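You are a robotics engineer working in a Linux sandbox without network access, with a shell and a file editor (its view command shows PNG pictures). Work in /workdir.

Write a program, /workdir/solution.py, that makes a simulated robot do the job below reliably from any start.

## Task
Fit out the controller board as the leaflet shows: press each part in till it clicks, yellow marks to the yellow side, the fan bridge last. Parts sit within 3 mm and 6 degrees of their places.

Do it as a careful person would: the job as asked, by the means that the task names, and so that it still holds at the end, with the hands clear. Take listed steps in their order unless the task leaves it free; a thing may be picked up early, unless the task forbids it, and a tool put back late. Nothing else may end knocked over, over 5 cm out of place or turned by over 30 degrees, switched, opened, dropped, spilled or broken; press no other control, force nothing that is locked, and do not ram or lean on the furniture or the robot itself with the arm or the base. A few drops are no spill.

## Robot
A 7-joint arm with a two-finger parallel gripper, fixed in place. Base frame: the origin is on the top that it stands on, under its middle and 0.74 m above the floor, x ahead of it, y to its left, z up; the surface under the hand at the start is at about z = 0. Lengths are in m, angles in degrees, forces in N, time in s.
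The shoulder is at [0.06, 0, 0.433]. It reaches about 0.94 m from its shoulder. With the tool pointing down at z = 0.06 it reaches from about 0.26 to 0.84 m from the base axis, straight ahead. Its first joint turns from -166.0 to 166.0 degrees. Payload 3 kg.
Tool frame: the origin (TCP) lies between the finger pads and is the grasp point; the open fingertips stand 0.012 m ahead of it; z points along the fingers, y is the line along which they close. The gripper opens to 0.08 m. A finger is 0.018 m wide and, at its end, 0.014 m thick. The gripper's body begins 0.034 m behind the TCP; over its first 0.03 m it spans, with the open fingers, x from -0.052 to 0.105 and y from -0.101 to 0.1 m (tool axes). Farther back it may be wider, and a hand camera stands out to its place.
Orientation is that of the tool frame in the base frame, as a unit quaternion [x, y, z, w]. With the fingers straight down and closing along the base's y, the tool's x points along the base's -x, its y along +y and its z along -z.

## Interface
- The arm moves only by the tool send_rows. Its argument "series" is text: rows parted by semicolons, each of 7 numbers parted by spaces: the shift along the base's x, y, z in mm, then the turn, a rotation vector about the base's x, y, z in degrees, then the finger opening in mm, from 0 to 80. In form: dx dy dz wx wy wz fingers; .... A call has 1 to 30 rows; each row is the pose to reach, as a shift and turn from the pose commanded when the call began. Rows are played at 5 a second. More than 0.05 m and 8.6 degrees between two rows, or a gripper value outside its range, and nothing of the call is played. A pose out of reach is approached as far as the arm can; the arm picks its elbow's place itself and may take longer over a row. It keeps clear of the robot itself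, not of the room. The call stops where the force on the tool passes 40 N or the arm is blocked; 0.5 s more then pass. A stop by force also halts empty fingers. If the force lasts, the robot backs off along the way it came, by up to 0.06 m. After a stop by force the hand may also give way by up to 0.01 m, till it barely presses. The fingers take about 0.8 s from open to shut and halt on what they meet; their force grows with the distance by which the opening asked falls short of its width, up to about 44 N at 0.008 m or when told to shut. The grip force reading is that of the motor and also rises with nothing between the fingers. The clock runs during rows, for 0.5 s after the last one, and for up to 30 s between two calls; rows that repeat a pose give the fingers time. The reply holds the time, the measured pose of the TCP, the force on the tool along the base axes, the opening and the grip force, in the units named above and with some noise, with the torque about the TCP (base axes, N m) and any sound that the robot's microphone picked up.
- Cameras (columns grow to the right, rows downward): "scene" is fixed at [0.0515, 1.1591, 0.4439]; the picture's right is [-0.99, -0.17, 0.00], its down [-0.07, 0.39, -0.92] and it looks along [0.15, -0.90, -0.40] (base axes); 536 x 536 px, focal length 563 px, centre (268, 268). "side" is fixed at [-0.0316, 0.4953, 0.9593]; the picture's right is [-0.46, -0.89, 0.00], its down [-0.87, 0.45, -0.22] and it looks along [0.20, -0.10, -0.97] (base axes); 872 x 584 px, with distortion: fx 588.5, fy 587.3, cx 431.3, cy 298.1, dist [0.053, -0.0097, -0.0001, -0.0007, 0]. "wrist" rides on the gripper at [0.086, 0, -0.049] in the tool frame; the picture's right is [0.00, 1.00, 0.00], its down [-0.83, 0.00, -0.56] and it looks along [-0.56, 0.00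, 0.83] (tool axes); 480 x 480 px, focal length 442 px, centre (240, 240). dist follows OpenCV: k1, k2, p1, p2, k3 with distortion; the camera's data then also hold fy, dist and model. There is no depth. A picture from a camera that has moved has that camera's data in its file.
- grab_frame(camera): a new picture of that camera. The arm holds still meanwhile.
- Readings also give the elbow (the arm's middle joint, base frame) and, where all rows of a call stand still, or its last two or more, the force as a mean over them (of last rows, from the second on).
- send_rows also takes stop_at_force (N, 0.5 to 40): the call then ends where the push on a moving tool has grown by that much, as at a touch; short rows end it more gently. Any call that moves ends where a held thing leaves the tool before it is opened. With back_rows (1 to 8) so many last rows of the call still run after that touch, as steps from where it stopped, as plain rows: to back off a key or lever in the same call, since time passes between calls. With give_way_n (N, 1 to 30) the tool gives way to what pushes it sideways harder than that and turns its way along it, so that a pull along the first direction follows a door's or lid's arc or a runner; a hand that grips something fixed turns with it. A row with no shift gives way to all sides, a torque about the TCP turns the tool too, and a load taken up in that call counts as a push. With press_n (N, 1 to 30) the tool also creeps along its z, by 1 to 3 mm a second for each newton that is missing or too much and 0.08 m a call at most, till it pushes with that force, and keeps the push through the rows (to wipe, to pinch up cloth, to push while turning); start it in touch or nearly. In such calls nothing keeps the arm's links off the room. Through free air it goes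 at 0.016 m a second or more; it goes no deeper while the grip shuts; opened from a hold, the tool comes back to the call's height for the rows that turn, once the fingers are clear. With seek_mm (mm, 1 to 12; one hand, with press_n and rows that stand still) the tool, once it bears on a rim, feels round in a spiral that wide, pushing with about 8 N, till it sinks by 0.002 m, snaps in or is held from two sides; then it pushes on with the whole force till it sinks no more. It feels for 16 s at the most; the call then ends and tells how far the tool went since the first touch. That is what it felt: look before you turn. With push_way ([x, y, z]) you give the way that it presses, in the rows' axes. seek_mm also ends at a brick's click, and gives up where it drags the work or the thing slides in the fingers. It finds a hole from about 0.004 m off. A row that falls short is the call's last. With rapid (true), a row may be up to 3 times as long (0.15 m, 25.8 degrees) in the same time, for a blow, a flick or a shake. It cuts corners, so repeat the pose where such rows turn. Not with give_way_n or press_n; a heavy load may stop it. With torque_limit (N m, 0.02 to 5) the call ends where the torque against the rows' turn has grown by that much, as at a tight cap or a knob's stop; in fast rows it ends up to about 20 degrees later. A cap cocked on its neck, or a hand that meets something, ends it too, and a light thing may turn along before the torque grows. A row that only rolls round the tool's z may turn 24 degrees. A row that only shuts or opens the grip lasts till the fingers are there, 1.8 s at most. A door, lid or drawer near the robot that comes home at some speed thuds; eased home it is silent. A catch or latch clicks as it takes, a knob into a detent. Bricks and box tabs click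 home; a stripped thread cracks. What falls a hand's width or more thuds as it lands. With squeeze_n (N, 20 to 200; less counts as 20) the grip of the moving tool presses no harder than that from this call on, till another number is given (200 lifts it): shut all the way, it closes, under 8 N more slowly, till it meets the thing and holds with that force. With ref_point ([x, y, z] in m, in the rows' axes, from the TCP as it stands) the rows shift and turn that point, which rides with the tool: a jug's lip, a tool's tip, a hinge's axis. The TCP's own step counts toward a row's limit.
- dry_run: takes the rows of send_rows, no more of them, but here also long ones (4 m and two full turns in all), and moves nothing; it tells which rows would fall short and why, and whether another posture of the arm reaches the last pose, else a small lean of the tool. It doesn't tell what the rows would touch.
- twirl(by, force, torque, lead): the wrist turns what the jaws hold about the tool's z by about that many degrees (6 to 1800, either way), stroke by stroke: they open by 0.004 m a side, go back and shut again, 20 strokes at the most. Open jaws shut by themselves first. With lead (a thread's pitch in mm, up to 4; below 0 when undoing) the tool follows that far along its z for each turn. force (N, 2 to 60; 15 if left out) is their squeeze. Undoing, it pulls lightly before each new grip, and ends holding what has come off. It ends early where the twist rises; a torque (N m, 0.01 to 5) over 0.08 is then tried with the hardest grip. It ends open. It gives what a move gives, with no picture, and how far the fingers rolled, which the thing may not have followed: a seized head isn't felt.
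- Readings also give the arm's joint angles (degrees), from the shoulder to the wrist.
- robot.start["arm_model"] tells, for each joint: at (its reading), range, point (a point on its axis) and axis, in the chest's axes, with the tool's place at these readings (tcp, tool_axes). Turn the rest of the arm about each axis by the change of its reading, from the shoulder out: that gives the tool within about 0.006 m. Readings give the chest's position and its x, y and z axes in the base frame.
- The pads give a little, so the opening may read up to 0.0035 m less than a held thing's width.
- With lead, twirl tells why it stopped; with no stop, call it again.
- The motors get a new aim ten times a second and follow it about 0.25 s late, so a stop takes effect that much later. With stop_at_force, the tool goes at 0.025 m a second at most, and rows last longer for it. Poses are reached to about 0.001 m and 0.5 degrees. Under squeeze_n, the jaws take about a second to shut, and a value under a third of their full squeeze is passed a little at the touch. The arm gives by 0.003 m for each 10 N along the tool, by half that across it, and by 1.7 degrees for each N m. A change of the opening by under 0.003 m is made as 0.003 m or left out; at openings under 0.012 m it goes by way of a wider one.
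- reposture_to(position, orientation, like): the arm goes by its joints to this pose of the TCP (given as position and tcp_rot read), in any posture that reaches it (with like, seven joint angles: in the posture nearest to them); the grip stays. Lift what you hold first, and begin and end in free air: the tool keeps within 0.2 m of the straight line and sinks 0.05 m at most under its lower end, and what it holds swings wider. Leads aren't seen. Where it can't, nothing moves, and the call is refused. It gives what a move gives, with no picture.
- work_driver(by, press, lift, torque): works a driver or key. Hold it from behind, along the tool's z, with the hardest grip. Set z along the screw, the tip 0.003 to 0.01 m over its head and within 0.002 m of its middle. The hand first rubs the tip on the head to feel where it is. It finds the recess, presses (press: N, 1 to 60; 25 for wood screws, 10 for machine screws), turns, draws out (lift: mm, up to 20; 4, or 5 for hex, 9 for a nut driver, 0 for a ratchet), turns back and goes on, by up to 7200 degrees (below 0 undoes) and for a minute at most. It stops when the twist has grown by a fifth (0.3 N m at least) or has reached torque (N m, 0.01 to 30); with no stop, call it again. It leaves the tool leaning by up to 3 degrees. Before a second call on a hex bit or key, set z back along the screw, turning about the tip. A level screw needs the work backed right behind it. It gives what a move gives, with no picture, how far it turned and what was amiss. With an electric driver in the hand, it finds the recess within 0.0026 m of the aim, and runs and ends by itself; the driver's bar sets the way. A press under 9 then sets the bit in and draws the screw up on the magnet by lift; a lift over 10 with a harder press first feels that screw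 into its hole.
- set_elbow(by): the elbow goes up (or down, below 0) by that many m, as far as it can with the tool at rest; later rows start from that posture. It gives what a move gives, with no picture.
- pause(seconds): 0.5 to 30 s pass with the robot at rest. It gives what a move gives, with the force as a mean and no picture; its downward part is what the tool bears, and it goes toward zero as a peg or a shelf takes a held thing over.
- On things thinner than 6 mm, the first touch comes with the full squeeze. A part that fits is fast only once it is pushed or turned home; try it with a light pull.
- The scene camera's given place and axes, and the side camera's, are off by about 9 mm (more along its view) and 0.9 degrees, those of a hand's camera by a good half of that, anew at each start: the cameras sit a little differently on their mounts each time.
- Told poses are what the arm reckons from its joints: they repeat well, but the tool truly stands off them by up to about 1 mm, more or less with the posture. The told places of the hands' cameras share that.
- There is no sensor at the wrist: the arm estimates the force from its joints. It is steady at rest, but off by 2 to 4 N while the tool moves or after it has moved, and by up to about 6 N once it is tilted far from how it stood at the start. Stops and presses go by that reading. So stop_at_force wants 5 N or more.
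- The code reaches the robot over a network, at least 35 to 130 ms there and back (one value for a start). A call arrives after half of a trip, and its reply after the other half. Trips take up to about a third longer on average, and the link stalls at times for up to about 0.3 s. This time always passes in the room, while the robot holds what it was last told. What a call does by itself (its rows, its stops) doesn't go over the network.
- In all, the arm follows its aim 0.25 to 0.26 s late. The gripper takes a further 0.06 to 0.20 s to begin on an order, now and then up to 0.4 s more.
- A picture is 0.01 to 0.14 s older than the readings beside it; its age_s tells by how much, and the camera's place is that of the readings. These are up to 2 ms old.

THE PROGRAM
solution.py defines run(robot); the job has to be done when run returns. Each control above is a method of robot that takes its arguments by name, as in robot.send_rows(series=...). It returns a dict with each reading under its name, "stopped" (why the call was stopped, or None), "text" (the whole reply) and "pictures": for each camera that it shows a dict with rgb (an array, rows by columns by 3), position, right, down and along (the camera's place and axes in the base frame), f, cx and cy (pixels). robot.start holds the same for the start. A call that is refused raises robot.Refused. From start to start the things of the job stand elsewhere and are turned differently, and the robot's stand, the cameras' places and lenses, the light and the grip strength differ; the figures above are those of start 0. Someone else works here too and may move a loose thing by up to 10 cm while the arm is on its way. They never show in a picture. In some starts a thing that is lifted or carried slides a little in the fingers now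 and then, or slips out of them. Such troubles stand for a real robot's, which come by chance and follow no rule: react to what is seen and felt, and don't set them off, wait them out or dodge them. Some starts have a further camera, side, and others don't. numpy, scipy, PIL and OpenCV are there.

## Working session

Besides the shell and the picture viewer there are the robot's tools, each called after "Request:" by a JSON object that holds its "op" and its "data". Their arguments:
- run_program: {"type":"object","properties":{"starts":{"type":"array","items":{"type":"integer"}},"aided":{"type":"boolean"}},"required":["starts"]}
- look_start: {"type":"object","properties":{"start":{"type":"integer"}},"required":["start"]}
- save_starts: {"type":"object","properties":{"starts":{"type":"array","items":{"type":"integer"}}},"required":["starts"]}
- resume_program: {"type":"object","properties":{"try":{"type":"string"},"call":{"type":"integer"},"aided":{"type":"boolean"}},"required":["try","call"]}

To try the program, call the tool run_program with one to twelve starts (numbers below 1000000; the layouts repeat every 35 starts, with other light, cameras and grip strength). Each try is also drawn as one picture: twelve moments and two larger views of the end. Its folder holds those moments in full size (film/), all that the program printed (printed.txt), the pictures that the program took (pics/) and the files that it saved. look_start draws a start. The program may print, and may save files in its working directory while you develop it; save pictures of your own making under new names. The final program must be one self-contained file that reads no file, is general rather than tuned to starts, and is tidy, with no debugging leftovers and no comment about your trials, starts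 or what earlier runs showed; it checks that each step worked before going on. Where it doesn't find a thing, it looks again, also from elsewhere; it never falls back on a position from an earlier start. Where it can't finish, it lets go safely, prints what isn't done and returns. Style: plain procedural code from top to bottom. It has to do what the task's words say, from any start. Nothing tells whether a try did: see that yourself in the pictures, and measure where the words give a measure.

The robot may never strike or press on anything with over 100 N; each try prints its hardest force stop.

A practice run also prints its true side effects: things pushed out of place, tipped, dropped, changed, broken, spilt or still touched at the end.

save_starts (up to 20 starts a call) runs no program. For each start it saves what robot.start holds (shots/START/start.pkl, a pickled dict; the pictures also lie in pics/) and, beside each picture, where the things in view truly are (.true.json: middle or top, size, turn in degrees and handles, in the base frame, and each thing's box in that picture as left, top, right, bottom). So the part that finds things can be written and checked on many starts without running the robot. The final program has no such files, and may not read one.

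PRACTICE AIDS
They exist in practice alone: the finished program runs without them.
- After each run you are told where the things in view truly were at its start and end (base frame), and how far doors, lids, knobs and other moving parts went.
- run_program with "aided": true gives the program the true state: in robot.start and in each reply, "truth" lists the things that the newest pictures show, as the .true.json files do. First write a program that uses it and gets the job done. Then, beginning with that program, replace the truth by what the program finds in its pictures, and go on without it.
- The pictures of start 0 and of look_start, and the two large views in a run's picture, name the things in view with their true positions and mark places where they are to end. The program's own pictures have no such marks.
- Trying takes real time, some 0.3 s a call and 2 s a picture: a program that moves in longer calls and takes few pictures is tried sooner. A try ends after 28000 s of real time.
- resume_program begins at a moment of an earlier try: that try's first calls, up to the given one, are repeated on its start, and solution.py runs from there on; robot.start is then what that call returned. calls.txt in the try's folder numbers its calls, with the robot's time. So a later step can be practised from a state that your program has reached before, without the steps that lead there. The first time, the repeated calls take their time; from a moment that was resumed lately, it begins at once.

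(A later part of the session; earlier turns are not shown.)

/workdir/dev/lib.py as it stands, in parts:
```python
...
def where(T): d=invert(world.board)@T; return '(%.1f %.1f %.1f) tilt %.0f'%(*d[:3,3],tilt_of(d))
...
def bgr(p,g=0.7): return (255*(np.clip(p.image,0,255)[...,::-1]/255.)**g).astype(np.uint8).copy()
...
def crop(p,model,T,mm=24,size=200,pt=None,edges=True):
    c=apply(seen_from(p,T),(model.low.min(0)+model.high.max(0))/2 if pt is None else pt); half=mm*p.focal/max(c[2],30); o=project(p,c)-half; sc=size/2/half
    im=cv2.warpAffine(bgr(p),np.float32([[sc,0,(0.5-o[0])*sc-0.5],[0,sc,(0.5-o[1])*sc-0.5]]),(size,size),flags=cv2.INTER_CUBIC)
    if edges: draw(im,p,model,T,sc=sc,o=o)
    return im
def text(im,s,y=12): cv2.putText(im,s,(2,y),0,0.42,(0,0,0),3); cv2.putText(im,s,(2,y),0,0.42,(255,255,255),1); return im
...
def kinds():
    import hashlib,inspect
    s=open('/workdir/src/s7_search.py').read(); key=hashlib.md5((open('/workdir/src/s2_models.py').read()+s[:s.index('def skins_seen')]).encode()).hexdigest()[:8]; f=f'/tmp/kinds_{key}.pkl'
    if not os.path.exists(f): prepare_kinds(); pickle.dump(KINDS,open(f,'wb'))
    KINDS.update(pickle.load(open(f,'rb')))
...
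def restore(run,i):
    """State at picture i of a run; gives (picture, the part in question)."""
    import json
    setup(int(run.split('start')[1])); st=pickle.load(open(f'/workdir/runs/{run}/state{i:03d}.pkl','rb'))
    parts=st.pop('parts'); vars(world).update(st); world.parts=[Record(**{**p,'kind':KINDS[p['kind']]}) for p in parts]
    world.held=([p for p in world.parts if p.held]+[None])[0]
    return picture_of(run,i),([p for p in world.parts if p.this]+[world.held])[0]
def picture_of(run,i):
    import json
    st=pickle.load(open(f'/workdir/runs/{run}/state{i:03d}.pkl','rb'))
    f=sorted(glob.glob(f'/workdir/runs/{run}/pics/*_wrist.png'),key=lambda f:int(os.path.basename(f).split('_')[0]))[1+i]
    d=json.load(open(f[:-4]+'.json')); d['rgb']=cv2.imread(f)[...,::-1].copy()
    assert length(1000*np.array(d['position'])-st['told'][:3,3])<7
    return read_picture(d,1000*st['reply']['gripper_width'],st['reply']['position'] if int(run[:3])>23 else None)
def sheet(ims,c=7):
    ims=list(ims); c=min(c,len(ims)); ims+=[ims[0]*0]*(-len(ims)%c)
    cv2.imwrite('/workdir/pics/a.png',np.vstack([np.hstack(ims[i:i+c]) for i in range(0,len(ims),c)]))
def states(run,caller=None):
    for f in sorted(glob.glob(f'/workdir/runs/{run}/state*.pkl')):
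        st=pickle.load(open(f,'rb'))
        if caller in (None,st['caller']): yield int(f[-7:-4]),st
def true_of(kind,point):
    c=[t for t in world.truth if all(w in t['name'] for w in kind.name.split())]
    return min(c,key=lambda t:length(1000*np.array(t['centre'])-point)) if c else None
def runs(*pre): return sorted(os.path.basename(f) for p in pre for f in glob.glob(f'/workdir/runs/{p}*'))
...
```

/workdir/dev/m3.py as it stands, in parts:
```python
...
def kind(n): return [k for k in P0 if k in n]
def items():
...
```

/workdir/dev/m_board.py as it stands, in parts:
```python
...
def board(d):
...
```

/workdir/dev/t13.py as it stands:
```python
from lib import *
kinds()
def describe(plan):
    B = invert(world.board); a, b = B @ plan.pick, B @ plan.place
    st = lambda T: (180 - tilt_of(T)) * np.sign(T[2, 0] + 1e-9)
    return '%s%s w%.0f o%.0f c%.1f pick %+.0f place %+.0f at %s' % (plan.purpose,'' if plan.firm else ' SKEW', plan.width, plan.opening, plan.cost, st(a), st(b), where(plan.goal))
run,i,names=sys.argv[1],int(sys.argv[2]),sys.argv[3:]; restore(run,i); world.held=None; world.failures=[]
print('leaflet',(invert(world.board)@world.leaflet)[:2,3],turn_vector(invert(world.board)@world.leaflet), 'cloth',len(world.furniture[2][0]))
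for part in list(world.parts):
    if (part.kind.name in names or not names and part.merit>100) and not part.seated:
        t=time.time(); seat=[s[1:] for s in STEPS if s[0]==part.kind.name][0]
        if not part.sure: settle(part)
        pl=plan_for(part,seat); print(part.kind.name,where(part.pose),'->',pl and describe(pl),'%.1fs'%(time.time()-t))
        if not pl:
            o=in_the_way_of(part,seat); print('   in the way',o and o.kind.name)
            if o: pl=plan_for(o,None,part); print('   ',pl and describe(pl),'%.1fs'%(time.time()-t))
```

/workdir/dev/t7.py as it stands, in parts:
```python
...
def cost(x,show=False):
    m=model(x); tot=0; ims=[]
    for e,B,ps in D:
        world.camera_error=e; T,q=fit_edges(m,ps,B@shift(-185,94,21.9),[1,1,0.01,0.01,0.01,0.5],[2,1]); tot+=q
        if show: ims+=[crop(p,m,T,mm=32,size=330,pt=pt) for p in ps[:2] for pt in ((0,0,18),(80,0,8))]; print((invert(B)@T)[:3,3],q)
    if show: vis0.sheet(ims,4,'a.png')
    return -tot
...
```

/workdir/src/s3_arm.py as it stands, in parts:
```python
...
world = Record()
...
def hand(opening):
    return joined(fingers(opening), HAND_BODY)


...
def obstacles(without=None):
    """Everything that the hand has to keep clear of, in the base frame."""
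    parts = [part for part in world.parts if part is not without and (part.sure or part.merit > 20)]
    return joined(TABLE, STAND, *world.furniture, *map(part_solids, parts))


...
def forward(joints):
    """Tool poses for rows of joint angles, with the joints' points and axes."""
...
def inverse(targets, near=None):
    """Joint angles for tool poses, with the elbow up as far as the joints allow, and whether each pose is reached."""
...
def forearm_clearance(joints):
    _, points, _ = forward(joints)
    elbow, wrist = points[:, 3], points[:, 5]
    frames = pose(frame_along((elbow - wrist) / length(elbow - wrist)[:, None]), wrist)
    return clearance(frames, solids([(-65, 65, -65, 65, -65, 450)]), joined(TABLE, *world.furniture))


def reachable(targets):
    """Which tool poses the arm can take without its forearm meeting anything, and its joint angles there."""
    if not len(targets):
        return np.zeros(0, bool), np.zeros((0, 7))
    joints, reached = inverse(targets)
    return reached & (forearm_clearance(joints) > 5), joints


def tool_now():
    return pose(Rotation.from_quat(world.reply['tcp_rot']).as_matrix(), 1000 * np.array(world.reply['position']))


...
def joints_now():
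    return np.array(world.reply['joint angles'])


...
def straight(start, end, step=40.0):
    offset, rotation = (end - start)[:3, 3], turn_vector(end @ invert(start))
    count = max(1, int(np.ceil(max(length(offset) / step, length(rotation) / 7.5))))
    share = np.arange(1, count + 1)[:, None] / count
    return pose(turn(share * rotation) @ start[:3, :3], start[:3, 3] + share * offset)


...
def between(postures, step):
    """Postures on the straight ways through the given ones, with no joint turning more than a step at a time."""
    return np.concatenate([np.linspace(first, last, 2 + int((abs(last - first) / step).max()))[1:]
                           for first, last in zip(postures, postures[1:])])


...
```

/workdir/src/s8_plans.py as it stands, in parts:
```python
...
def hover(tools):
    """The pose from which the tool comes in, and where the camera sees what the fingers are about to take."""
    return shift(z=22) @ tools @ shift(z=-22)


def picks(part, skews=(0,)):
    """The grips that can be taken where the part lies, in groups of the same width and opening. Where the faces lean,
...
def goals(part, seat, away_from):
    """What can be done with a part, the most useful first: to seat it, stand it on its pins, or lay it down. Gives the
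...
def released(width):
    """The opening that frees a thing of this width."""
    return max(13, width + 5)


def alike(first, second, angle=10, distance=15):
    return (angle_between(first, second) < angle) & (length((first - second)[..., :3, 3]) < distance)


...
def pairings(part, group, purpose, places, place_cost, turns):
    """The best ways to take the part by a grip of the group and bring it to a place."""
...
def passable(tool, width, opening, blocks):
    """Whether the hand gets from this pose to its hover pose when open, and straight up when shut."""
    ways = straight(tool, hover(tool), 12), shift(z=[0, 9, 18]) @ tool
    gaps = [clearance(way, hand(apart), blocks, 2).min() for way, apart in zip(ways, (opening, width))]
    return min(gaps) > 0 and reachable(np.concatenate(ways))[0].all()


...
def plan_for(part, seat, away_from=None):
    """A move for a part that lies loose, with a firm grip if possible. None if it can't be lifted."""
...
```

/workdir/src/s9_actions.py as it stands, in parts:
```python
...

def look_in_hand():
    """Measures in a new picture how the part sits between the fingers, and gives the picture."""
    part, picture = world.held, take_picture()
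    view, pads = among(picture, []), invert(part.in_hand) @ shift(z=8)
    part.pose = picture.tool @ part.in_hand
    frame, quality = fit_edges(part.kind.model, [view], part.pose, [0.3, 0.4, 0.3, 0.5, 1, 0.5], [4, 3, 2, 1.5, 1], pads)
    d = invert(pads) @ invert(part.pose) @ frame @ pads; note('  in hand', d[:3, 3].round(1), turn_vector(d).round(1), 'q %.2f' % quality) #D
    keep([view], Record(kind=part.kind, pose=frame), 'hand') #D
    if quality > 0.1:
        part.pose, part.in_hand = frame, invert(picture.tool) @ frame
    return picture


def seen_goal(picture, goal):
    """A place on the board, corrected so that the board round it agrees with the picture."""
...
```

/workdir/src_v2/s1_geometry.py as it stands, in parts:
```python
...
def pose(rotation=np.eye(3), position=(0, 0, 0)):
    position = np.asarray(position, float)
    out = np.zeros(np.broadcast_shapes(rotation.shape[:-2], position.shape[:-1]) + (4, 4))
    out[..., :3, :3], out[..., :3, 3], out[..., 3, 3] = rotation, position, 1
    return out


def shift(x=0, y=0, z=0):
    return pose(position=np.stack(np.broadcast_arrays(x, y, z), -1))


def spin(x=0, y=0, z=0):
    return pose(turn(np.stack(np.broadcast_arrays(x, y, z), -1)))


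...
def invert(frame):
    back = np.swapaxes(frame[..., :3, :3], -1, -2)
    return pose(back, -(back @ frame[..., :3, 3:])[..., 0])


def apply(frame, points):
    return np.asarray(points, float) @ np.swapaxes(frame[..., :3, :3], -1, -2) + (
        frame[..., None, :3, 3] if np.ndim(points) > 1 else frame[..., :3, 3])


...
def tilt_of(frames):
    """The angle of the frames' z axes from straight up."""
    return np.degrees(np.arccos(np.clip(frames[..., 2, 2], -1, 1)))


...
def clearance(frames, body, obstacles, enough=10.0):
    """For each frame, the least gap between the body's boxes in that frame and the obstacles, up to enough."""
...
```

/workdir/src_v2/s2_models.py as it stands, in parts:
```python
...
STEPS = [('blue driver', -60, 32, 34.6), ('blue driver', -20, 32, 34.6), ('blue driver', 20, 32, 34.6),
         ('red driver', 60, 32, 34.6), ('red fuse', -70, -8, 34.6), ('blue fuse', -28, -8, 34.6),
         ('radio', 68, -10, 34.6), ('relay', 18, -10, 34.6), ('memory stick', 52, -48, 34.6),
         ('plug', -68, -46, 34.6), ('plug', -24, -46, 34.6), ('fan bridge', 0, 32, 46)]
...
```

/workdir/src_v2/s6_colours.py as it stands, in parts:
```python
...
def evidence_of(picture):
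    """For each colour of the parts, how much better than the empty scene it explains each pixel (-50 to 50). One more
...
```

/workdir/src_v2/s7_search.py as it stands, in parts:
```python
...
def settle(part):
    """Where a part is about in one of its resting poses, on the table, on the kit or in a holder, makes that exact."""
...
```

```bash
cd /workdir; grep -n rough runs/034_start55/log.txt | cut -c1-100; sed -n 200,215p runs/034_start55/log.txt | cut -c1-150; echo =====; grep -n -A60 'plan red fuse' runs/034_start57/log.txt | sed -n 1,85p | cut -c1-190
```

```text
2:  rough fan bridge (-185.0 94.3 21.0) tilt 0 2949 
3:  rough plug (250.1 98.4 15.8) tilt 89 503 
4:  rough plug (249.1 53.5 15.2) tilt 90 469 
5:  rough red fuse (-147.3 36.3 14.0) tilt 85 327 
6:  rough blue driver (-208.1 -139.2 8.8) tilt 96 288 
7:  rough blue fuse (130.7 45.9 12.8) tilt 94 274 
8:  rough blue driver (-109.2 -121.0 11.2) tilt 105 252 
9:  rough blue driver (-136.9 -25.4 20.8) tilt 109 223 
10:  rough memory stick (261.2 -25.9 20.0) tilt 3 156 
11:  rough relay (154.8 118.2 22.2) tilt 98 621 
12:  rough red driver (-308.5 -91.8 16.9) tilt 165 126 
13:  rough radio (209.1 2.7 22.8) tilt 29 115 
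209:  rough memory stick (259.8 -27.3 19.2) tilt 8 122 
212:  rough memory stick (262.6 -24.2 20.9) tilt 2 92 
   > in row 10: the force on the tool changed by as much as was asked  [-2. -0.  3.] 
    lower 23.2 z 69.10 True 
  pressed to -0.1 clicks 1 
  seen memory stick (260.5 -24.5 25.5) tilt 0 merit 191.0 0.21 UNSURE [p75 t72]
  seen memory stick (267.9 -28.7 38.4) tilt 160 merit 231.0 0.09 UNSURE [p77 t73]
  seen fan bridge (-185.5 94.0 21.6) tilt 0 merit 3224.0 0.27  [p79 t74]
  seen plug (248.8 97.4 17.9) tilt 90 merit 465.0 0.23  [p81 t76]
  seen plug (248.0 53.4 17.9) tilt 90 merit 537.0 0.22  [p83 t78]
! overview [p83 t80]
  rough memory stick (259.8 -27.3 19.2) tilt 8 122 
  seen memory stick (260.9 -25.6 21.2) tilt 0 merit 172.0 0.16 UNSURE [p91 t80]
! overview [p91 t81]
  rough memory stick (262.6 -24.2 20.9) tilt 2 92 
  seen memory stick (260.5 -25.2 25.5) tilt 0 merit 187.0 0.17 UNSURE [p99 t81]
! FAILED memory stick [p99 t82]
plan plug lay w21 o31 c5.9 pick +18 place +18 at (254.5 93.1 18.5) tilt 90 t=1005 [p99 t82]
=====
119:plan red fuse lay w19 o29 c11.5 pick +3 place +3 at (243.1 93.2 14.5) tilt 90 t=576 [p50 t47]
120-  check moved [-0.2  0.   0. ] 0.0 [517. 517. 518. 254. 379.] [0.44 0.44 0.44 0.17 0.26] [p51 t47]
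121-  grip 17.8 of 19.0 room 1.9 off [-0.1  0.4  0.3] 
122-   > in row 12: the force on the tool changed by as much as was asked  [-1. -1.  0.] 
123-    lower 11.0 z 26.30 True 
124-  seen red fuse (243.6 93.3 14.6) tilt 90 merit 316.0 0.34  [p53 t48]
125:plan red fuse seat w19 o29 c18.4 pick +57 place -33 at (-70.0 -8.0 34.6) tilt 0 t=610 [p53 t50]
126-  check moved [0.  0.1 0. ] 0.0 [520. 520. 512. 317. 516.] [0.42 0.42 0.4  0.24 0.41] [p54 t50]
127-  grip 18.1 of 19.0 room 1.0 off [-0.   0.8 -1.3] 
128-  refused [-21.  13.   0. 156.  91.  56.  13.] [  14.   26.   -0.  120.   34.   57. -145.] [422. -11. 175.] [538. 196. 197.] 
129-  in hand [-0.2  0.1 -0.2] [-0.  -0.4 -0. ] q 0.27 [p55 t51]
130-  board [-0.2  0.4 -0. ] [ 0.1 -0.1  0.1] q 0.37 
131-    lower 4.5 z 53.80 False 
132-  dipped to 5.5 
133-    lower 4.5 z 52.80 False 
134-  dipped to 4.6 
135-    lower 4.5 z 53.30 False 
136-  dipped to 5.0 
137-   > in row 10: it sank and bears again, or is held from two sides the tool went since the first touch: [0.0035, -0.0036, -0.0102] [ 1. -2.  6.] 
138-  sought to [-0.8  4.3 -4.3] of 6.6 clicks 0 width 17.8 
139-    lower 13.6 z 55.30 False 
140-  pressed to -3.9 clicks 0 
141-  seen red fuse (-70.7 5.4 26.4) tilt 0 merit 87.0 0.21  [p57 t53]
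142:plan red fuse seat w19 o29 c5.7 pick +0 place +0 at (-70.0 -8.0 34.6) tilt 0 t=692 [p57 t55]
143-  check moved [-0.5 -0.5 -0. ] 0.0 [302. 298. 254. 241. 215.] [0.26 0.26 0.25 0.18 0.22] [p58 t55]
144-  grip 18.1 of 19.0 room 8.5 off [-0.2  0.8 -0.6] 
145-  in hand [ 0.2 -0.   0.3] [-0.  -0.1  0. ] q 0.09 [p59 t56]
146-  board [0. 0. 0.] [ 0.1 -0.2  0.1] q 0.36 
147-    lower 4.5 z 51.30 False 
148-  dipped to 3.4 
149-    lower 4.5 z 52.20 False 
150-  dipped to 4.3 
151-    lower 4.5 z 51.80 False 
152-  dipped to 3.9 
153-   >  the tool went since the first touch: [0.0025, -0.0008, -0.0013] [0. 2. 9.] 
154-  sought to [-2.   2.3 -0.4] of 6.6 clicks 0 width 18.1 
155-   > in row 5: the force on the tool changed by as much as was asked  [ 1. -1.  3.] 
156-    lower 13.6 z 65.90 True 
157-  touch at 6.6 
158-   > in row 12: the force on the tool changed by as much as was asked  [ 0. -2.  3.] 
159-    lower 22.6 z 65.90 True 
160-  pressed to 6.6 clicks 0 
161-   > in row 4: the force on the tool changed by as much as was asked  [-2. -2.  1.] 
162-    lower 13.6 z 66.00 True 
163-  touch at 6.7 
164-   > in row 12: the force on the tool changed by as much as was asked  [0. 0. 3.] 
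165-    lower 22.6 z 66.10 True 
166-  pressed to 6.8 clicks 0 
167-   > in row 6: the force on the tool changed by as much as was asked  [ 0. -0.  2.] 
168-    lower 13.6 z 66.00 True 
169-  touch at 6.7 
170-   > in row 12: the force on the tool changed by as much as was asked  [-4. -2.  4.] 
171-    lower 22.6 z 65.80 True 
172-  pressed to 6.5 clicks 0 
173-  seen red fuse (-72.8 -5.8 34.2) tilt 0 merit 12.0 0.16 UNSURE [p61 t58]
174-! look around [p61 t60]
175-  holder q 0.18 
176-  rough fan bridge (-185.6 90.1 29.4) tilt 15 1676 
177-  rough plug (254.0 37.3 19.4) tilt 90 346 
178-  rough blue fuse (-0.2 147.7 2.6) tilt 84 282 
179-  rough relay (183.5 30.2 16.0) tilt 90 556 
180-  rough radio (220.6 -19.8 21.2) tilt 7 321 
181-  rough relay (154.5 4.9 21.7) tilt 0 111 
182-  seen fan bridge (-185.2 93.8 21.8) tilt 0 merit 3114.0 0.32  [p66 t60]
183-  seen relay (179.2 30.3 19.9) tilt 90 merit 390.0 0.31  [p68 t62]
184-  seen plug (176.6 96.1 18.6) tilt 90 merit 514.0 0.34  [p70 t64]
185-  seen plug (254.9 34.9 18.6) tilt 90 merit 532.0 0.34  [p72 t66]
186-  seen radio (221.4 -20.3 20.3) tilt 12 merit 443.0 0.35  [p74 t68]
187-  seen blue fuse (-0.7 147.2 2.5) tilt 90 merit 317.0 0.37  [p76 t70]
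188-! no route [p77 t72]
189-  seen memory stick (261.8 -25.0 21.9) tilt 0 merit 196.0 0.31  [p78 t72]
190-  holder q 0.06 
191-! overview [p80 t74]
192-  holder q 0.14 
193-! overview [p86 t74]
194-  holder q 0.18 
195-  rough blue fuse (-363.1 -38.5 4.1) tilt 52 264 
196-  rough blue fuse (-378.7 41.0 6.9) tilt 73 239 
197-  rough relay (-35.4 178.0 15.4) tilt 88 18 
198-  rough relay (154.9 5.0 21.8) tilt 0 105 
199-  seen blue fuse (-361.1 -38.2 5.2) tilt 55 merit 233.0 0.06 UNSURE [p94 t74]
200-  seen blue fuse (-379.0 41.9 3.3) tilt 53 merit 225.0 0.02 UNSURE [p96 t76]
201-  holder q 0.04 
202-! FAILED red fuse [p98 t78]
```

```bash
cd /workdir; export OMP_NUM_THREADS=1 OPENBLAS_NUM_THREADS=1; cat > dev/t25.py <<'E'
from lib import *
kinds()
run,i,name=sys.argv[1],int(sys.argv[2]),sys.argv[3]; restore(run,i); world.held=None; world.failures=[]
part=[p for p in world.parts if p.kind.name==name and not p.seated][0]
if not part.sure: settle(part)
seat=[s[1:] for s in STEPS if s[0]==name][-1]
pl=plan_for(part,seat); print(where(part.pose), part.pose[:3,3])
end=hover(pl.pick); print('end',end,'joints',inverse(end[None]),'now',joints_now(),tool_now()[:3,3])
body=hand(pl.opening); blocks=obstacles()
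print('clear at end',clearance(end[None],body,blocks),forearm_clearance(inverse(end[None])[0]))
start, ends = tool_now(), np.array([joints_now(), inverse(end[None])[0][0]])
for rise, inward in ((0, 0), (30, 0), (60, 0), (80, 0.4), (130, 0.3), (150, 0.7), (220, 1)):
        stops = np.array([start, end])
        stops[:, :3, 3] += inward * (world.board - stops)[:, :3, 3] * [1, 1, 0] + [0, 0, rise]
        stops[:, 2, 3] = np.minimum(stops[:, 2, 3], max(start[2, 3], end[2, 3], 300))
        raised, reached = inverse(stops, ends)
        print(rise,inward,reached)
        if not reached.all(): continue
        for used in ([1], [0], [0, 1]) if rise else [[]]:
            postures = np.vstack([ends[0], raised[used], ends[1]])
            joints = between(postures, 2)
            tools = forward(joints)[0]
            dip = min(start[2, 3], end[2, 3], 120) - tools[:, 2, 3].min()
            c=clearance(tools, body, blocks); print('   ',used,c.min().round(1),c.argmin(),len(c),forearm_clearance(joints).min().round(1),dip.round(1))
E
python dev/t25.py 034_start43 100 plug; python dev/t13.py 034_start54 43 "red driver"
```

```text
(154.0 64.5 18.2) tilt 90 [254.54 365.82  18.5 ]
end [[ -0.48   0.86   0.18 241.78]
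 [  0.8    0.51  -0.31 387.38]
 [ -0.36   0.    -0.93  73.58]
 [  0.     0.     0.     1.  ]] joints (array([[115.43,  43.4 , -37.42, 135.96,  26.77,  27.3 , 116.  ]]), array([ True])) now [ 75.5  33.8   0.1 132.1 -49.4  42.  -19.1] [219.1 396.5  79.6]
clear at end [10.] [10.]
0 0 [ True  True]
    [] -11.4 32 68 10.0 20.3
30 0 [ True False]
60 0 [ True False]
80 0.4 [ True False]
130 0.3 [ True False]
150 0.7 [ True False]
220 1 [ True False]
leaflet [-30.02 160.7 ] [ 0. -0.  5.] cloth 1
red driver (-315.7 72.0 7.3) tilt 94 -> None 6.1s
   in the way None
```

```bash
cd /workdir; export OMP_NUM_THREADS=1 OPENBLAS_NUM_THREADS=1; cat > dev/t26.py <<'E'
from lib import *
kinds()
run,i,name=sys.argv[1],int(sys.argv[2]),sys.argv[3]; pic,_=restore(run,i); world.held=None; world.failures=[]
part=[p for p in world.parts if p.kind.name==name and not p.seated][0]
if not part.sure: settle(part)
print(world.arm.range.T, part.pose, invert(world.board)@part.pose, sep='\n')
seat=[s[1:] for s in STEPS if s[0]==name][-1]
for sk in ((0,),(-42, -28, -14, 14, 28, 42)):
    G=picks(part,sk); print([(round(g.width),round(g.opening),len(g.poses),round(g.cost.min(),1)) for g in G])
    for goal in goals(part,seat,None) if G else []:
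        print(goal[0],len(goal[1]),[len(pairings(part,g,*goal)) for g in G])
a=bgr(pic); b=bgr(picture_of(run,i+1)); cv2.imwrite('pics/a.png',np.hstack([a,b]))
E
python dev/t26.py 034_start54 43 "red driver"
```

```text
[[-120.  -99. -164.    6. -164.  -33. -209.]
 [ 120.   99.  164.  174.  164.  179.  119.]]
[[ -0.56  -0.06   0.83 311.72]
 [ -0.83   0.04  -0.56 785.72]
 [ -0.    -1.    -0.07   7.87]
 [  0.     0.     0.     1.  ]]
[[   0.83   -0.04    0.56 -315.7 ]
 [  -0.56   -0.06    0.83   72.01]
 [   0.     -1.     -0.07    7.32]
 [   0.      0.      0.      1.  ]]
[]
[(29, 39, 54, np.float64(15.3)), (29, 34, 18, np.float64(21.0)), (28, 38, 53, np.float64(17.9)), (28, 33, 3, np.float64(22.1)), (29, 39, 75, np.float64(22.0)), (29, 34, 1, np.float64(28.3))]
stand 859 [0, 0, 0, 0, 0, 0]
lay 14 [400, 210, 223, 0, 327, 0]
```

View /workdir/pics/a.png

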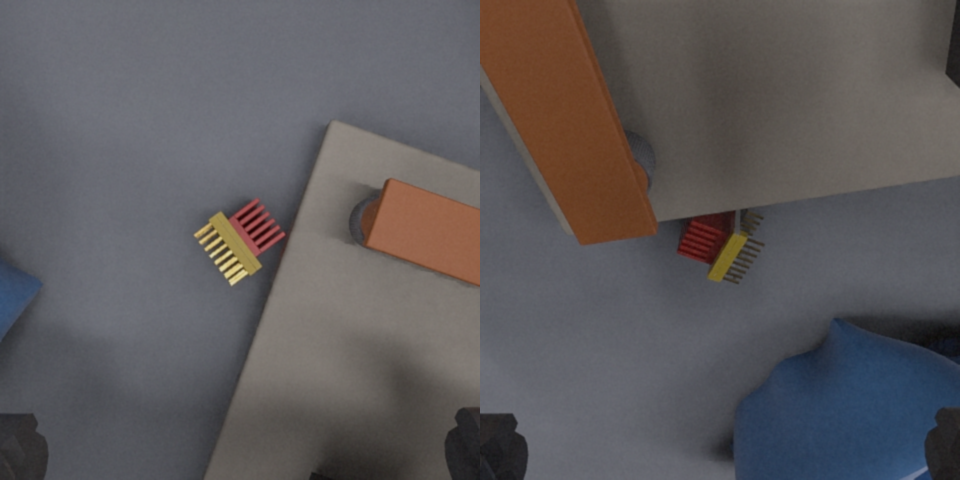

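```bash
cd /workdir; export OMP_NUM_THREADS=1 OPENBLAS_NUM_THREADS=1; cat > dev/t27.py <<'E'
from lib import *
kinds()
run,i,name=sys.argv[1],int(sys.argv[2]),sys.argv[3]; pic,_=restore(run,i); world.held=None; world.failures=[]
part=[p for p in world.parts if p.kind.name==name and not p.seated][0]
seat=[s[1:] for s in STEPS if s[0]==name][-1]
blocks=obstacles(part)
G=picks(part,(-42, -28, -14, 14, 28, 42))
goal=list(goals(part,seat,None))[1]
P=sorted((plan for g in G for plan in pairings(part,g,*goal)),key=lambda p:p.cost)
seen=[]
for p in P:
    if any(alike(p.pick,s,4,3) for s in seen): continue
    seen.append(p.pick)
    tool=p.pick
    ways = straight(tool, hover(tool), 12), shift(z=[0, 9, 18]) @ tool
    print(round(p.cost,1),round(p.width),round(p.opening),round(180-tilt_of(tool)),tool[:3,3],[clearance(way, hand(apart), blocks, 2) for way, apart in zip(ways, (p.opening, p.width))],reachable(np.concatenate(ways))[0]*1,inverse(tool[None])[0], passable(p.place,p.width,released(p.width),blocks))
    if len(seen)>12: break
E
python dev/t27.py 034_start54 43 "red driver"
```

```text
18.5 29 39 13 [314.67 787.69  20.5 ] [array([2., 2., 2., 2.]), array([2., 2., 2.])] [0 0 0 0 0 0 0] [[ 69.95  96.     5.17  15.45   2.91  53.12 -36.8 ]] True
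19.6 29 39 13 [314.49 788.41  17.28] [array([2., 2., 2., 2.]), array([2., 2., 2.])] [0 0 0 0 0 0 0] [[ 69.93  96.     5.37  15.89   2.68  52.41 -36.77]] True
20.9 29 39 13 [314.85 786.97  23.71] [array([2., 2., 2., 2.]), array([2., 2., 2.])] [0 0 0 0 0 0 0] [[ 69.14  96.    11.05  14.55  -3.58  53.56 -36.21]] True
21.6 28 38 13 [317.4  790.77  17.8 ] [array([2., 2., 2., 2.]), array([2., 2., 2.])] [0 0 0 0 0 0 0] [[  69.78   96.      5.69   16.45    1.61   51.92 -196.  ]] True
21.9 28 38 13 [317.49 789.52  20.9 ] [array([2., 2., 2., 2.]), array([2., 2., 2.])] [0 0 0 0 0 0 0] [[ 69.81  96.     5.5   16.08   1.86  52.53 -16.04]] True
22.5 28 38 13 [317.27 787.65  20.5 ] [array([2., 2., 2., 2.]), array([2., 2., 2.])] [0 0 0 0 0 0 0] [[  69.88   96.      5.07   15.71    2.38   52.92 -196.14]] True
22.7 28 38 13 [317.34 790.22  17.68] [array([2., 2., 2., 2.]), array([2., 2., 2.])] [0 0 0 0 0 0 0] [[ 69.8   96.     5.58  16.37   1.75  51.99 -16.03]] True
24.1 28 38 13 [317.32 786.77  22.56] [array([2., 2., 2., 2.]), array([2., 2., 2.])] [0 0 0 0 0 0 0] [[ 69.84  96.     5.21  15.47   2.2   53.18 -16.12]] True
24.4 29 39 16 [314.64 787.79  20.77] [array([2., 2., 2., 2.]), array([2., 2., 2.])] [0 0 0 1 0 0 0] [[  53.25   96.     48.29   35.09  -48.9    47.45 -205.35]] True
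24.8 29 39 16 [314.42 788.68  17.59] [array([2., 2., 2., 2.]), array([2., 2., 2.])] [0 0 0 0 0 0 0] [[  56.42   93.96   43.43   35.87  -41.72   43.87 -206.  ]] True
24.9 28 38 13 [317.66 789.59  23.16] [array([2., 2., 2., 2.]), array([2., 2., 2.])] [0 0 0 0 0 0 0] [[  69.8    96.      5.56   15.95    1.81   52.82 -196.03]] True
25.0 28 38 13 [317.08 784.76  22.13] [array([2., 2., 2., 2.]), array([2., 2., 2.])] [0 0 0 1 0 0 0] [[  69.11   96.     10.12   15.21   -3.22   53.26 -195.67]] True
25.7 29 39 16 [315.86 789.37  20.44] [array([2., 2., 2., 2.]), array([2., 2., 2.])] [0 0 0 0 0 0 0] [[ 68.89  96.     7.78  15.71   4.13  52.34 -32.65]] True
```

```bash
cd /workdir; export OMP_NUM_THREADS=1 OPENBLAS_NUM_THREADS=1; cat > dev/pics.py <<'E'
from lib import *
kinds()
run=sys.argv[1]; restore(run,int(sys.argv[2])); ims=[]
for i in sys.argv[2:]:
    p=picture_of(run,int(i)); ims.append(text(cv2.resize(bgr(p),(400,400)),'p'+i))
sheet(ims,4)
E
python dev/pics.py 034_start55 74 75 76 77 90 91 98 99; sed -n 188,207p runs/034_start55/log.txt | cut -c1-150
```

```text
    lower 11.0 z 36.50 True 
  seen relay (-221.4 33.3 19.1) tilt 0 merit 262.0 0.26  [p71 t67]
plan relay seat w23 o33 c2.3 pick -0 place +0 at (18.0 -10.0 34.6) tilt 0 t=874 [p71 t69]
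  check moved [0.5 0.3 0.3] 1.0 [600. 685. 485. 457. 457.] [0.21 0.21 0.06 0.11 0.13] [p72 t69]
  grip 22.5 of 23.0 room 9.6 off [-0.   0.6  0.3] 
  in hand [-0.1  0.3 -0.1] [-0.1 -0.1  0. ] q 0.23 [p73 t70]
  board [-0.6  0.4  0.2] [0.2 0.2 0. ] q 0.31 
   > in row 10: it sank and bears again, or is held from two sides the tool went since the first touch: [0.0001, -0.001, -0.0066] | heard: snap [-2. -
  sought to [-0.4 -0.   0. ] of 7.2 clicks 1 width 22.5 
   > in row 9: the force on the tool changed by as much as was asked  [ 0. -1.  2.] 
    lower 14.2 z 69.20 True 
  touch at 0.0 
   > in row 10: the force on the tool changed by as much as was asked  [-2. -0.  3.] 
    lower 23.2 z 69.10 True 
  pressed to -0.1 clicks 1 
  seen memory stick (260.5 -24.5 25.5) tilt 0 merit 191.0 0.21 UNSURE [p75 t72]
  seen memory stick (267.9 -28.7 38.4) tilt 160 merit 231.0 0.09 UNSURE [p77 t73]
  seen fan bridge (-185.5 94.0 21.6) tilt 0 merit 3224.0 0.27  [p79 t74]
  seen plug (248.8 97.4 17.9) tilt 90 merit 465.0 0.23  [p81 t76]
  seen plug (248.0 53.4 17.9) tilt 90 merit 537.0 0.22  [p83 t78]
```

View /workdir/pics/a.png

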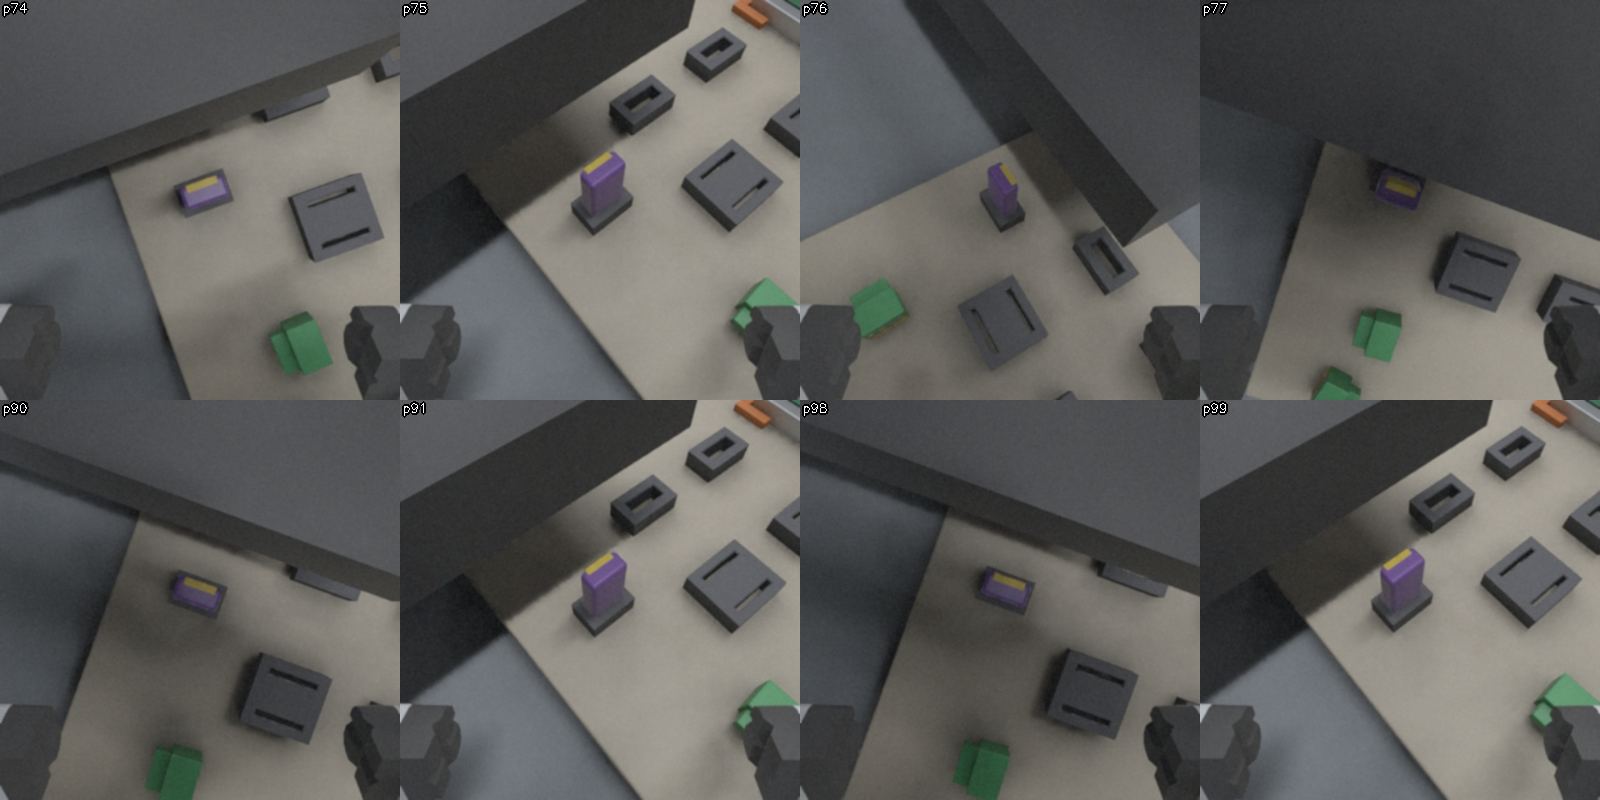

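```bash
cd /workdir; export OMP_NUM_THREADS=1 OPENBLAS_NUM_THREADS=1; cat > dev/t28.py <<'E'
from lib import *
kinds()
run=sys.argv[1]; restore(run,int(sys.argv[2])); ims=[]
for i in sys.argv[2:]:
    p=picture_of(run,int(i)); evidence_of(p); im=bgr(p); im[p.hidden>0,2]=150; print(i,p.told[:3,3],p.told[:3,2]); ims.append(text(cv2.resize(im,(400,400)),'p'+i))
sheet(ims,4)
E
python dev/t28.py 034_start55 74 75 76 90
```

```text
74 [163.05 158.18 180.32] [ 0. -0. -1.]
75 [213.48 116.27 165.18] [-0.33  0.28 -0.9 ]
76 [205.42 227.33 197.79] [-0.22 -0.38 -0.9 ]
90 [162.17 158.89 179.38] [ 0.  0. -1.]
```

View /workdir/pics/a.png

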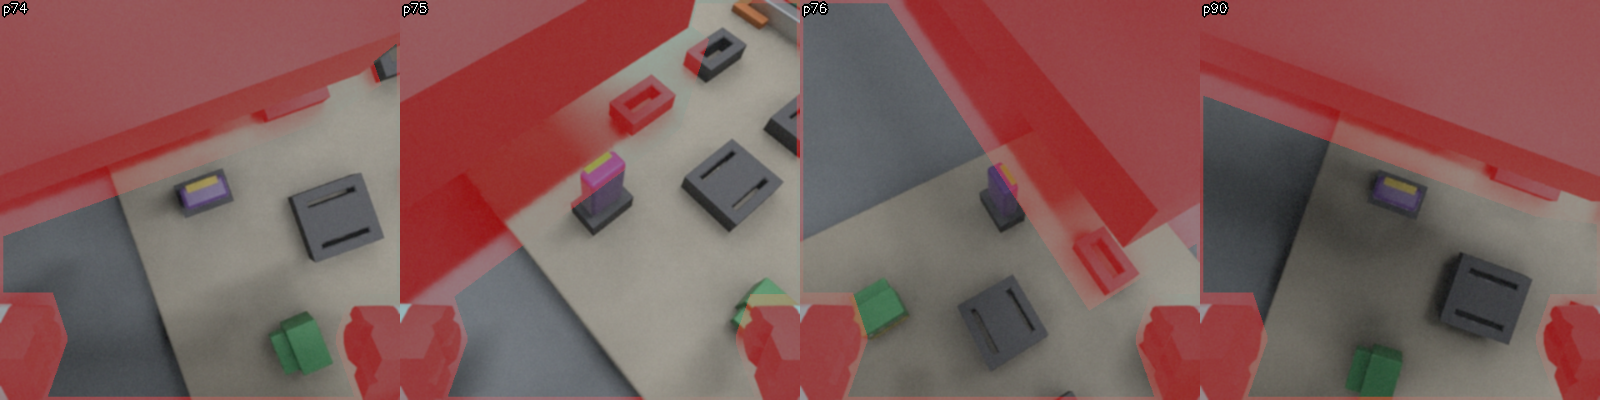

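```bash
cd /workdir; export OMP_NUM_THREADS=1 OPENBLAS_NUM_THREADS=1; cat > dev/t29.py <<'E'
from lib import *
kinds()
run=sys.argv[1]; ims=[]
for i in sys.argv[2:]:
    p,part=restore(run,int(i)); 
    if part is None: part=[q for q in world.parts if q.seated][-1]
    T=p.tool@part.in_hand if part.held else part.pose
    ims.append(text(crop(p,part.kind.model,T,30,480,edges=False),'p'+i))
    t=true_of(part.kind,T[:3,3]); print(i,'est middle',apply(T,part.kind.middle),'true',1000*np.array(t['centre']),{k:v for k,v in t.items() if k not in('centre','box')})
sheet(ims,3)
E
python dev/t29.py 034_start57 55 59; grep -h -B1 -A9 'dipped' runs/034_start*/log.txt | grep -E 'dipped|sought' | awk '/dipped/{printf "%s ",$3} /sought/{print $0}' | cut -c1-100
```

```text
55 est middle [545.62 218.1   48.91] true [546. 218.  51.] {'name': 'red blade fuse', 'size': [0.019, 0.005, 0.02], 'yaw': -134.0, 'tilt': 1, 'foot_top_z': [0.041, 0.061]}
59 est middle [546.25 218.59  48.54] true [547. 219.  55.] {'name': 'red blade fuse', 'size': [0.019, 0.005, 0.02], 'yaw': 45.0, 'tilt': 180, 'foot_top_z': [0.045, 0.065]}
5.9 5.6 6.5   sought to [-0.4  0.7 -0.6] of 6.6 clicks 1 width 18.1 
6.4 6.2 6.5   sought to [0.6 1.  0.1] of 6.6 clicks 1 width 18.1 
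5.5 5.4 6.3   sought to [-0.1  0.3 -0.2] of 6.6 clicks 1 width 17.8 
4.8 5.9 5.2   sought to [-0.3  1.5  0.7] of 6.6 clicks 0 width 17.8 
6.0 5.9 7.4   sought to [-0.6  0.1 -0.4] of 6.6 clicks 1 width 4.2 
5.8 6.5 6.0   sought to [-0.2  0.5 -3. ] of 6.6 clicks 1 width 18.1 
5.3 5.2 6.0   sought to [ 0.  -0.2 -3. ] of 6.6 clicks 1 width 18.0 
6.1 6.6 5.3   sought to [-0.3 -1.8  3.8] of 6.6 clicks 0 width 17.8 
6.3 6.3 5.2   sought to [-0.6 -2.2 -1.7] of 6.6 clicks 1 width 18.0 
5.8 6.5 6.6   sought to [ 0.7 -2.1 -1. ] of 6.6 clicks 1 width 18.0 
5.2 5.2 6.3   sought to [-0.2 -1.3 -4.8] of 6.6 clicks 1 width 17.6 
5.6 5.7 6.3   sought to [ 0.3  1.1 -0.8] of 6.6 clicks 1 width 18.1 
7.3 7.2 7.1   sought to [ 0.5 -0.1 -0.4] of 6.6 clicks 1 width 4.3 
6.2 5.8 6.4   sought to [-0.   1.1 -0. ] of 6.6 clicks 1 width 18.0 
5.3 7.5 6.4   sought to [-0.2 -0.7 -1.6] of 6.6 clicks 1 width 17.9 
5.9 6.1 7.6   sought to [ 0.8  0.2 -0.1] of 6.6 clicks 1 width 4.1 
5.6 6.1 5.1   sought to [ 0.2 -1.6 -3.6] of 6.6 clicks 0 width 17.7 
5.4 5.5 6.3   sought to [ 0.6 -2.3  2. ] of 6.6 clicks 0 width 18.2 
5.7 5.7 6.5   sought to [ 0.2 -0.4 -1.4] of 6.6 clicks 1 width 18.1 
7.6 7.6 6.9   sought to [ 0.3 -6.   3.3] of 6.6 clicks 0 width 18.1 
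5.5 4.6 5.0   sought to [-0.8  4.3 -4.3] of 6.6 clicks 0 width 17.8 
3.4 4.3 3.9   sought to [-2.   2.3 -0.4] of 6.6 clicks 0 width 18.1 
5.6 5.3 6.2   sought to [0.2 1.1 1.9] of 6.6 clicks 0 width 18.1 
5.8 6.4 6.9   sought to [ 0.  -0.1 -1.6] of 6.6 clicks 1 width 17.8 
5.4 5.5 6.4   sought to [ 0.7 -2.1 -3. ] of 6.6 clicks 0 width 18.0 
```

View /workdir/pics/a.png

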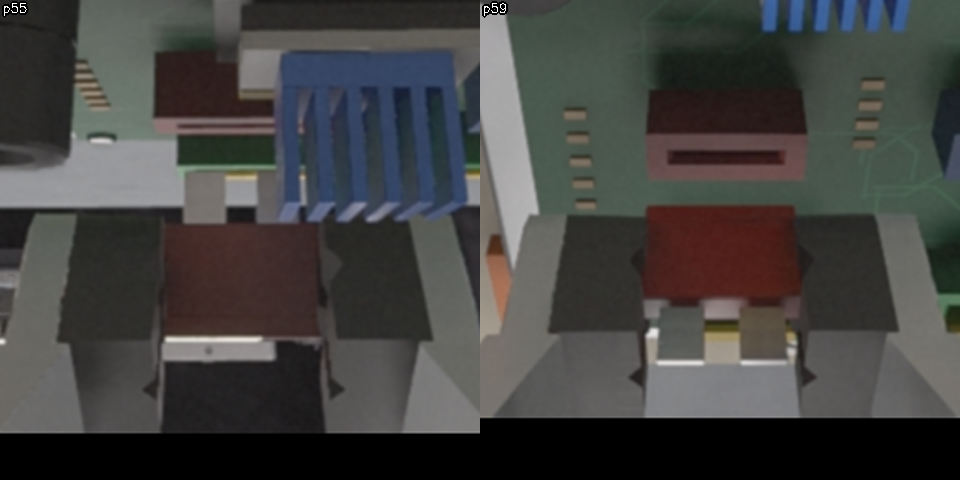

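```bash
cd /workdir; export OMP_NUM_THREADS=1 OPENBLAS_NUM_THREADS=1; cat > dev/t30.py <<'E'
from lib import *
kinds()
for run in runs(*sys.argv[1:]):
    L=open(f'runs/{run}/log.txt').read().split('\n')
    for i,st in states(run,'look_in_hand'):
        h=[p for p in st['parts'] if p['held']][0]
        if 'fuse' not in h['kind']: continue
        p,part=restore(run,i); note=lambda *a:0
        take_picture=lambda: p
        look_in_hand(); T=part.pose; t=true_of(part.kind,T[:3,3])
        seat=[s[1:] for s in STEPS if s[0]==part.kind.name][0]; G=world.board@shift(*seat); 
        if G[:3,0]@T[:3,0]<0: G=G@spin(z=180)
        g=seen_goal(p,G)
        k=[j for j,l in enumerate(L) if l.startswith('  in hand') and '[p%d '%i in l][0]
        dips=[l.split()[-1] for l in L[k:k+14] if 'dipped' in l]; so=[l for l in L[k:k+16] if 'sought' in l][0][11:]
        tool=invert(T)@p.tool
        print(run[-2:],'true-est',((1000*np.array(t['centre'])-apply(T,part.kind.middle))@T[:3,:3]).round(1),'tilt',t.get('tilt'),'board',(invert(G)@g)[:3,3].round(1),'tcp',tool[:3,3].round(1),'z',tool[:3,2].round(1),dips,so.replace('of 6.6','')[:32])
E
python dev/t30.py 034
```

```text
Traceback (most recent call last):
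  File "/workdir/dev/t30.py", line 10, in <module>
    look_in_hand(); T=part.pose; t=true_of(part.kind,T[:3,3])
    ~~~~~~~~~~~~^^
  File "/workdir/src/s9_actions.py", line 68, in look_in_hand
    part, picture = world.held, take_picture()
                                ~~~~~~~~~~~~^^
  File "/workdir/src/s5_pictures.py", line 26, in take_picture
    return read_picture(world.robot.grab_frame(camera='wrist')['pictures']['wrist'])
                        ^^^^^^^^^^^^^^^^^^^^^^
AttributeError: 'Record' object has no attribute 'grab_frame'
```

```bash
cd /workdir; export OMP_NUM_THREADS=1 OPENBLAS_NUM_THREADS=1; sed -i 's/note=lambda \*a:0/import lib; lib.note=lambda *a:0/; s/        take_picture=lambda: p/        lib.take_picture=lambda: p/' dev/t30.py; python dev/t30.py 034
```

```text
35 true-est [ 0.3 -1.   1.4] tilt 0 board [ 0.3 -0.2 -0.1] tcp [  0.4 -12.2  12.4] z [ 0.   0.5 -0.8] ['5.9', '5.6', '6.5']  [-0.4  0.7 -0.6]  clicks 1 widt
35 true-est [ 0.4 -1.5 -0.1] tilt 0 board [-0.  -0.2 -0. ] tcp [  0.  -12.5  11.8] z [-0.   0.5 -0.8] ['6.4', '6.2', '6.5']  [0.6 1.  0.1]  clicks 1 width 1
37 true-est [-0.6  0.2 -0.1] tilt 0 board [-0.1  0.5  0.1] tcp [-0.  12.  13.3] z [ 0.  -0.5 -0.8] ['5.5', '5.4', '6.3']  [-0.1  0.3 -0.2]  clicks 1 widt
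37 true-est [-0.   1.6  0.8] tilt 1 board [-0.2  0.5  0.4] tcp [-0.2 11.8 13.8] z [-0.  -0.5 -0.8] ['4.8', '5.9', '5.2']  [-0.3  1.5  0.7]  clicks 0 widt
43 true-est [ 0.8 -0.4  0.8] tilt 0 board [ 0.6 -0.2  0.2] tcp [ 6.6  0.  16.9] z [-0.5  0.  -0.8] ['6.0', '5.9', '7.4']  [-0.6  0.1 -0.4]  clicks 1 widt
43 true-est [-0.5  1.6  0.1] tilt 0 board [-0.7 -0.   0.1] tcp [-0.1 12.  13. ] z [-0.  -0.5 -0.8] ['5.8', '6.5', '6.0']  [-0.2  0.5 -3. ]  clicks 1 widt
49 true-est [-0.4  1.1  0.9] tilt 0 board [-0.4  0.5 -0.3] tcp [ 0.1 11.9 13.5] z [-0.  -0.6 -0.8] ['5.3', '5.2', '6.0']  [ 0.  -0.2 -3. ]  clicks 1 widt
49 true-est [-0.3  2.   0.9] tilt 0 board [ 0.5 -0.2 -0.2] tcp [-0.  12.9 10.1] z [ 0.  -0.9 -0.5] ['6.1', '6.6', '5.3']  [-0.3 -1.8  3.8]  clicks 0 widt
50 true-est [-0.3  2.9  0.6] tilt 0 board [-0.9 -0.7  0.5] tcp [ 0.7 12.4 13.3] z [ 0.  -0.5 -0.8] ['6.3', '6.3', '5.2']  [-0.6 -2.2 -1.7]  clicks 1 widt
50 true-est [-1.4  1.6  0.5] tilt 1 board [-1.  -0.6  0.3] tcp [-0.2 11.8 13.4] z [-0.  -0.5 -0.8] ['5.8', '6.5', '6.6']  [ 0.7 -2.1 -1. ]  clicks 1 widt
52 true-est [-0.4 -0.6  0.7] tilt 1 board [-0.2 -0.   0.2] tcp [ -0.  -14.1  10.5] z [-0.   0.9 -0.5] ['5.2', '5.2', '6.3']  [-0.2 -1.3 -4.8]  clicks 1 widt
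52 true-est [ 0.3 -1.2 -0.1] tilt 0 board [ 0.2 -0.3  0. ] tcp [  0.2 -12.1  12.1] z [ 0.   0.5 -0.8] ['5.6', '5.7', '6.3']  [ 0.3  1.1 -0.8]  clicks 1 widt
53 true-est [ 0.9 -0.6  0.4] tilt 0 board [ 0.2 -0.5  0.4] tcp [-0.7  0.  14.4] z [ 0. -0. -1.] ['7.3', '7.2', '7.1']  [ 0.5 -0.1 -0.4]  clicks 1 widt
53 true-est [1.  1.  0.4] tilt 0 board [ 1.5 -0.8 -0.2] tcp [-0.2 12.5 12.4] z [-0.  -0.7 -0.7] ['6.2', '5.8', '6.4']  [-0.   1.1 -0. ]  clicks 1 widt
54 true-est [-0.1 -0.4  0.4] tilt 0 board [ 0.4 -0.4  0. ] tcp [  0.  -12.5  12.4] z [ 0.   0.5 -0.8] ['5.3', '7.5', '6.4']  [-0.2 -0.7 -1.6]  clicks 1 widt
54 true-est [-0.7 -0.6 -0.1] tilt 0 board [ 0.2 -0.3  0.4] tcp [ 0.6 -0.  15.7] z [ 0.  0. -1.] ['5.9', '6.1', '7.6']  [ 0.8  0.2 -0.1]  clicks 1 widt
55 true-est [ 0.6 -1.1  0.6] tilt 1 board [ 0.2 -0.2 -0.1] tcp [  0.1 -12.7  12.1] z [ 0.   0.6 -0.8] ['5.6', '6.1', '5.1']  [ 0.2 -1.6 -3.6]  clicks 0 widt
55 true-est [ 1.  -2.   0.7] tilt 0 board [ 0.2 -0.5  0. ] tcp [  0.3 -12.   12. ] z [ 0.   0.5 -0.8] ['5.4', '5.5', '6.3']  [ 0.6 -2.3  2. ]  clicks 0 widt
56 true-est [ 0.3 -0.9  1.3] tilt 1 board [-0.1  0.3  0.1] tcp [  0.4 -12.2  12.5] z [ 0.   0.5 -0.8] ['5.7', '5.7', '6.5']  [ 0.2 -0.4 -1.4]  clicks 1 widt
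56 true-est [1.  0.5 0.2] tilt 0 board [-0.   0.6 -0.1] tcp [  0.6 -11.6  12. ] z [ 0.   0.6 -0.8] ['7.6', '7.6', '6.9']  [ 0.3 -6.   3.3]  clicks 0 widt
57 true-est [-0.3  0.4  1.8] tilt 1 board [-0.2  0.4 -0. ] tcp [-0.1 11.4 13.7] z [-0.  -0.5 -0.8] ['5.5', '4.6', '5.0']  [-0.8  4.3 -4.3]  clicks 0 widt
57 true-est [-0.8  0.2  6.5] tilt 180 board [0. 0. 0.] tcp [-0.  -2.6 13.3] z [-0.  0. -1.] ['3.4', '4.3', '3.9']  [-2.   2.3 -0.4]  clicks 0 widt
57 true-est [0.2 1.4 1. ] tilt 0 board [-0.6  0.4  0.1] tcp [-0.  11.3 13.1] z [-0.  -0.5 -0.8] ['5.6', '5.3', '6.2']  [0.2 1.1 1.9]  clicks 0 width 1
58 true-est [ 0.9 -0.5  0.1] tilt 1 board [-0.2 -0.1 -0.8] tcp [ -0.  -12.9  13. ] z [ 0.   0.7 -0.7] ['5.8', '6.4', '6.9']  [ 0.  -0.1 -1.6]  clicks 1 widt
58 true-est [-0.4 -1.1  0.2] tilt 1 board [ 0.4 -0.4  0.1] tcp [ -0.3 -11.8  12. ] z [-0.   0.5 -0.8] ['5.4', '5.5', '6.4']  [ 0.7 -2.1 -3. ]  clicks 0 widt
```

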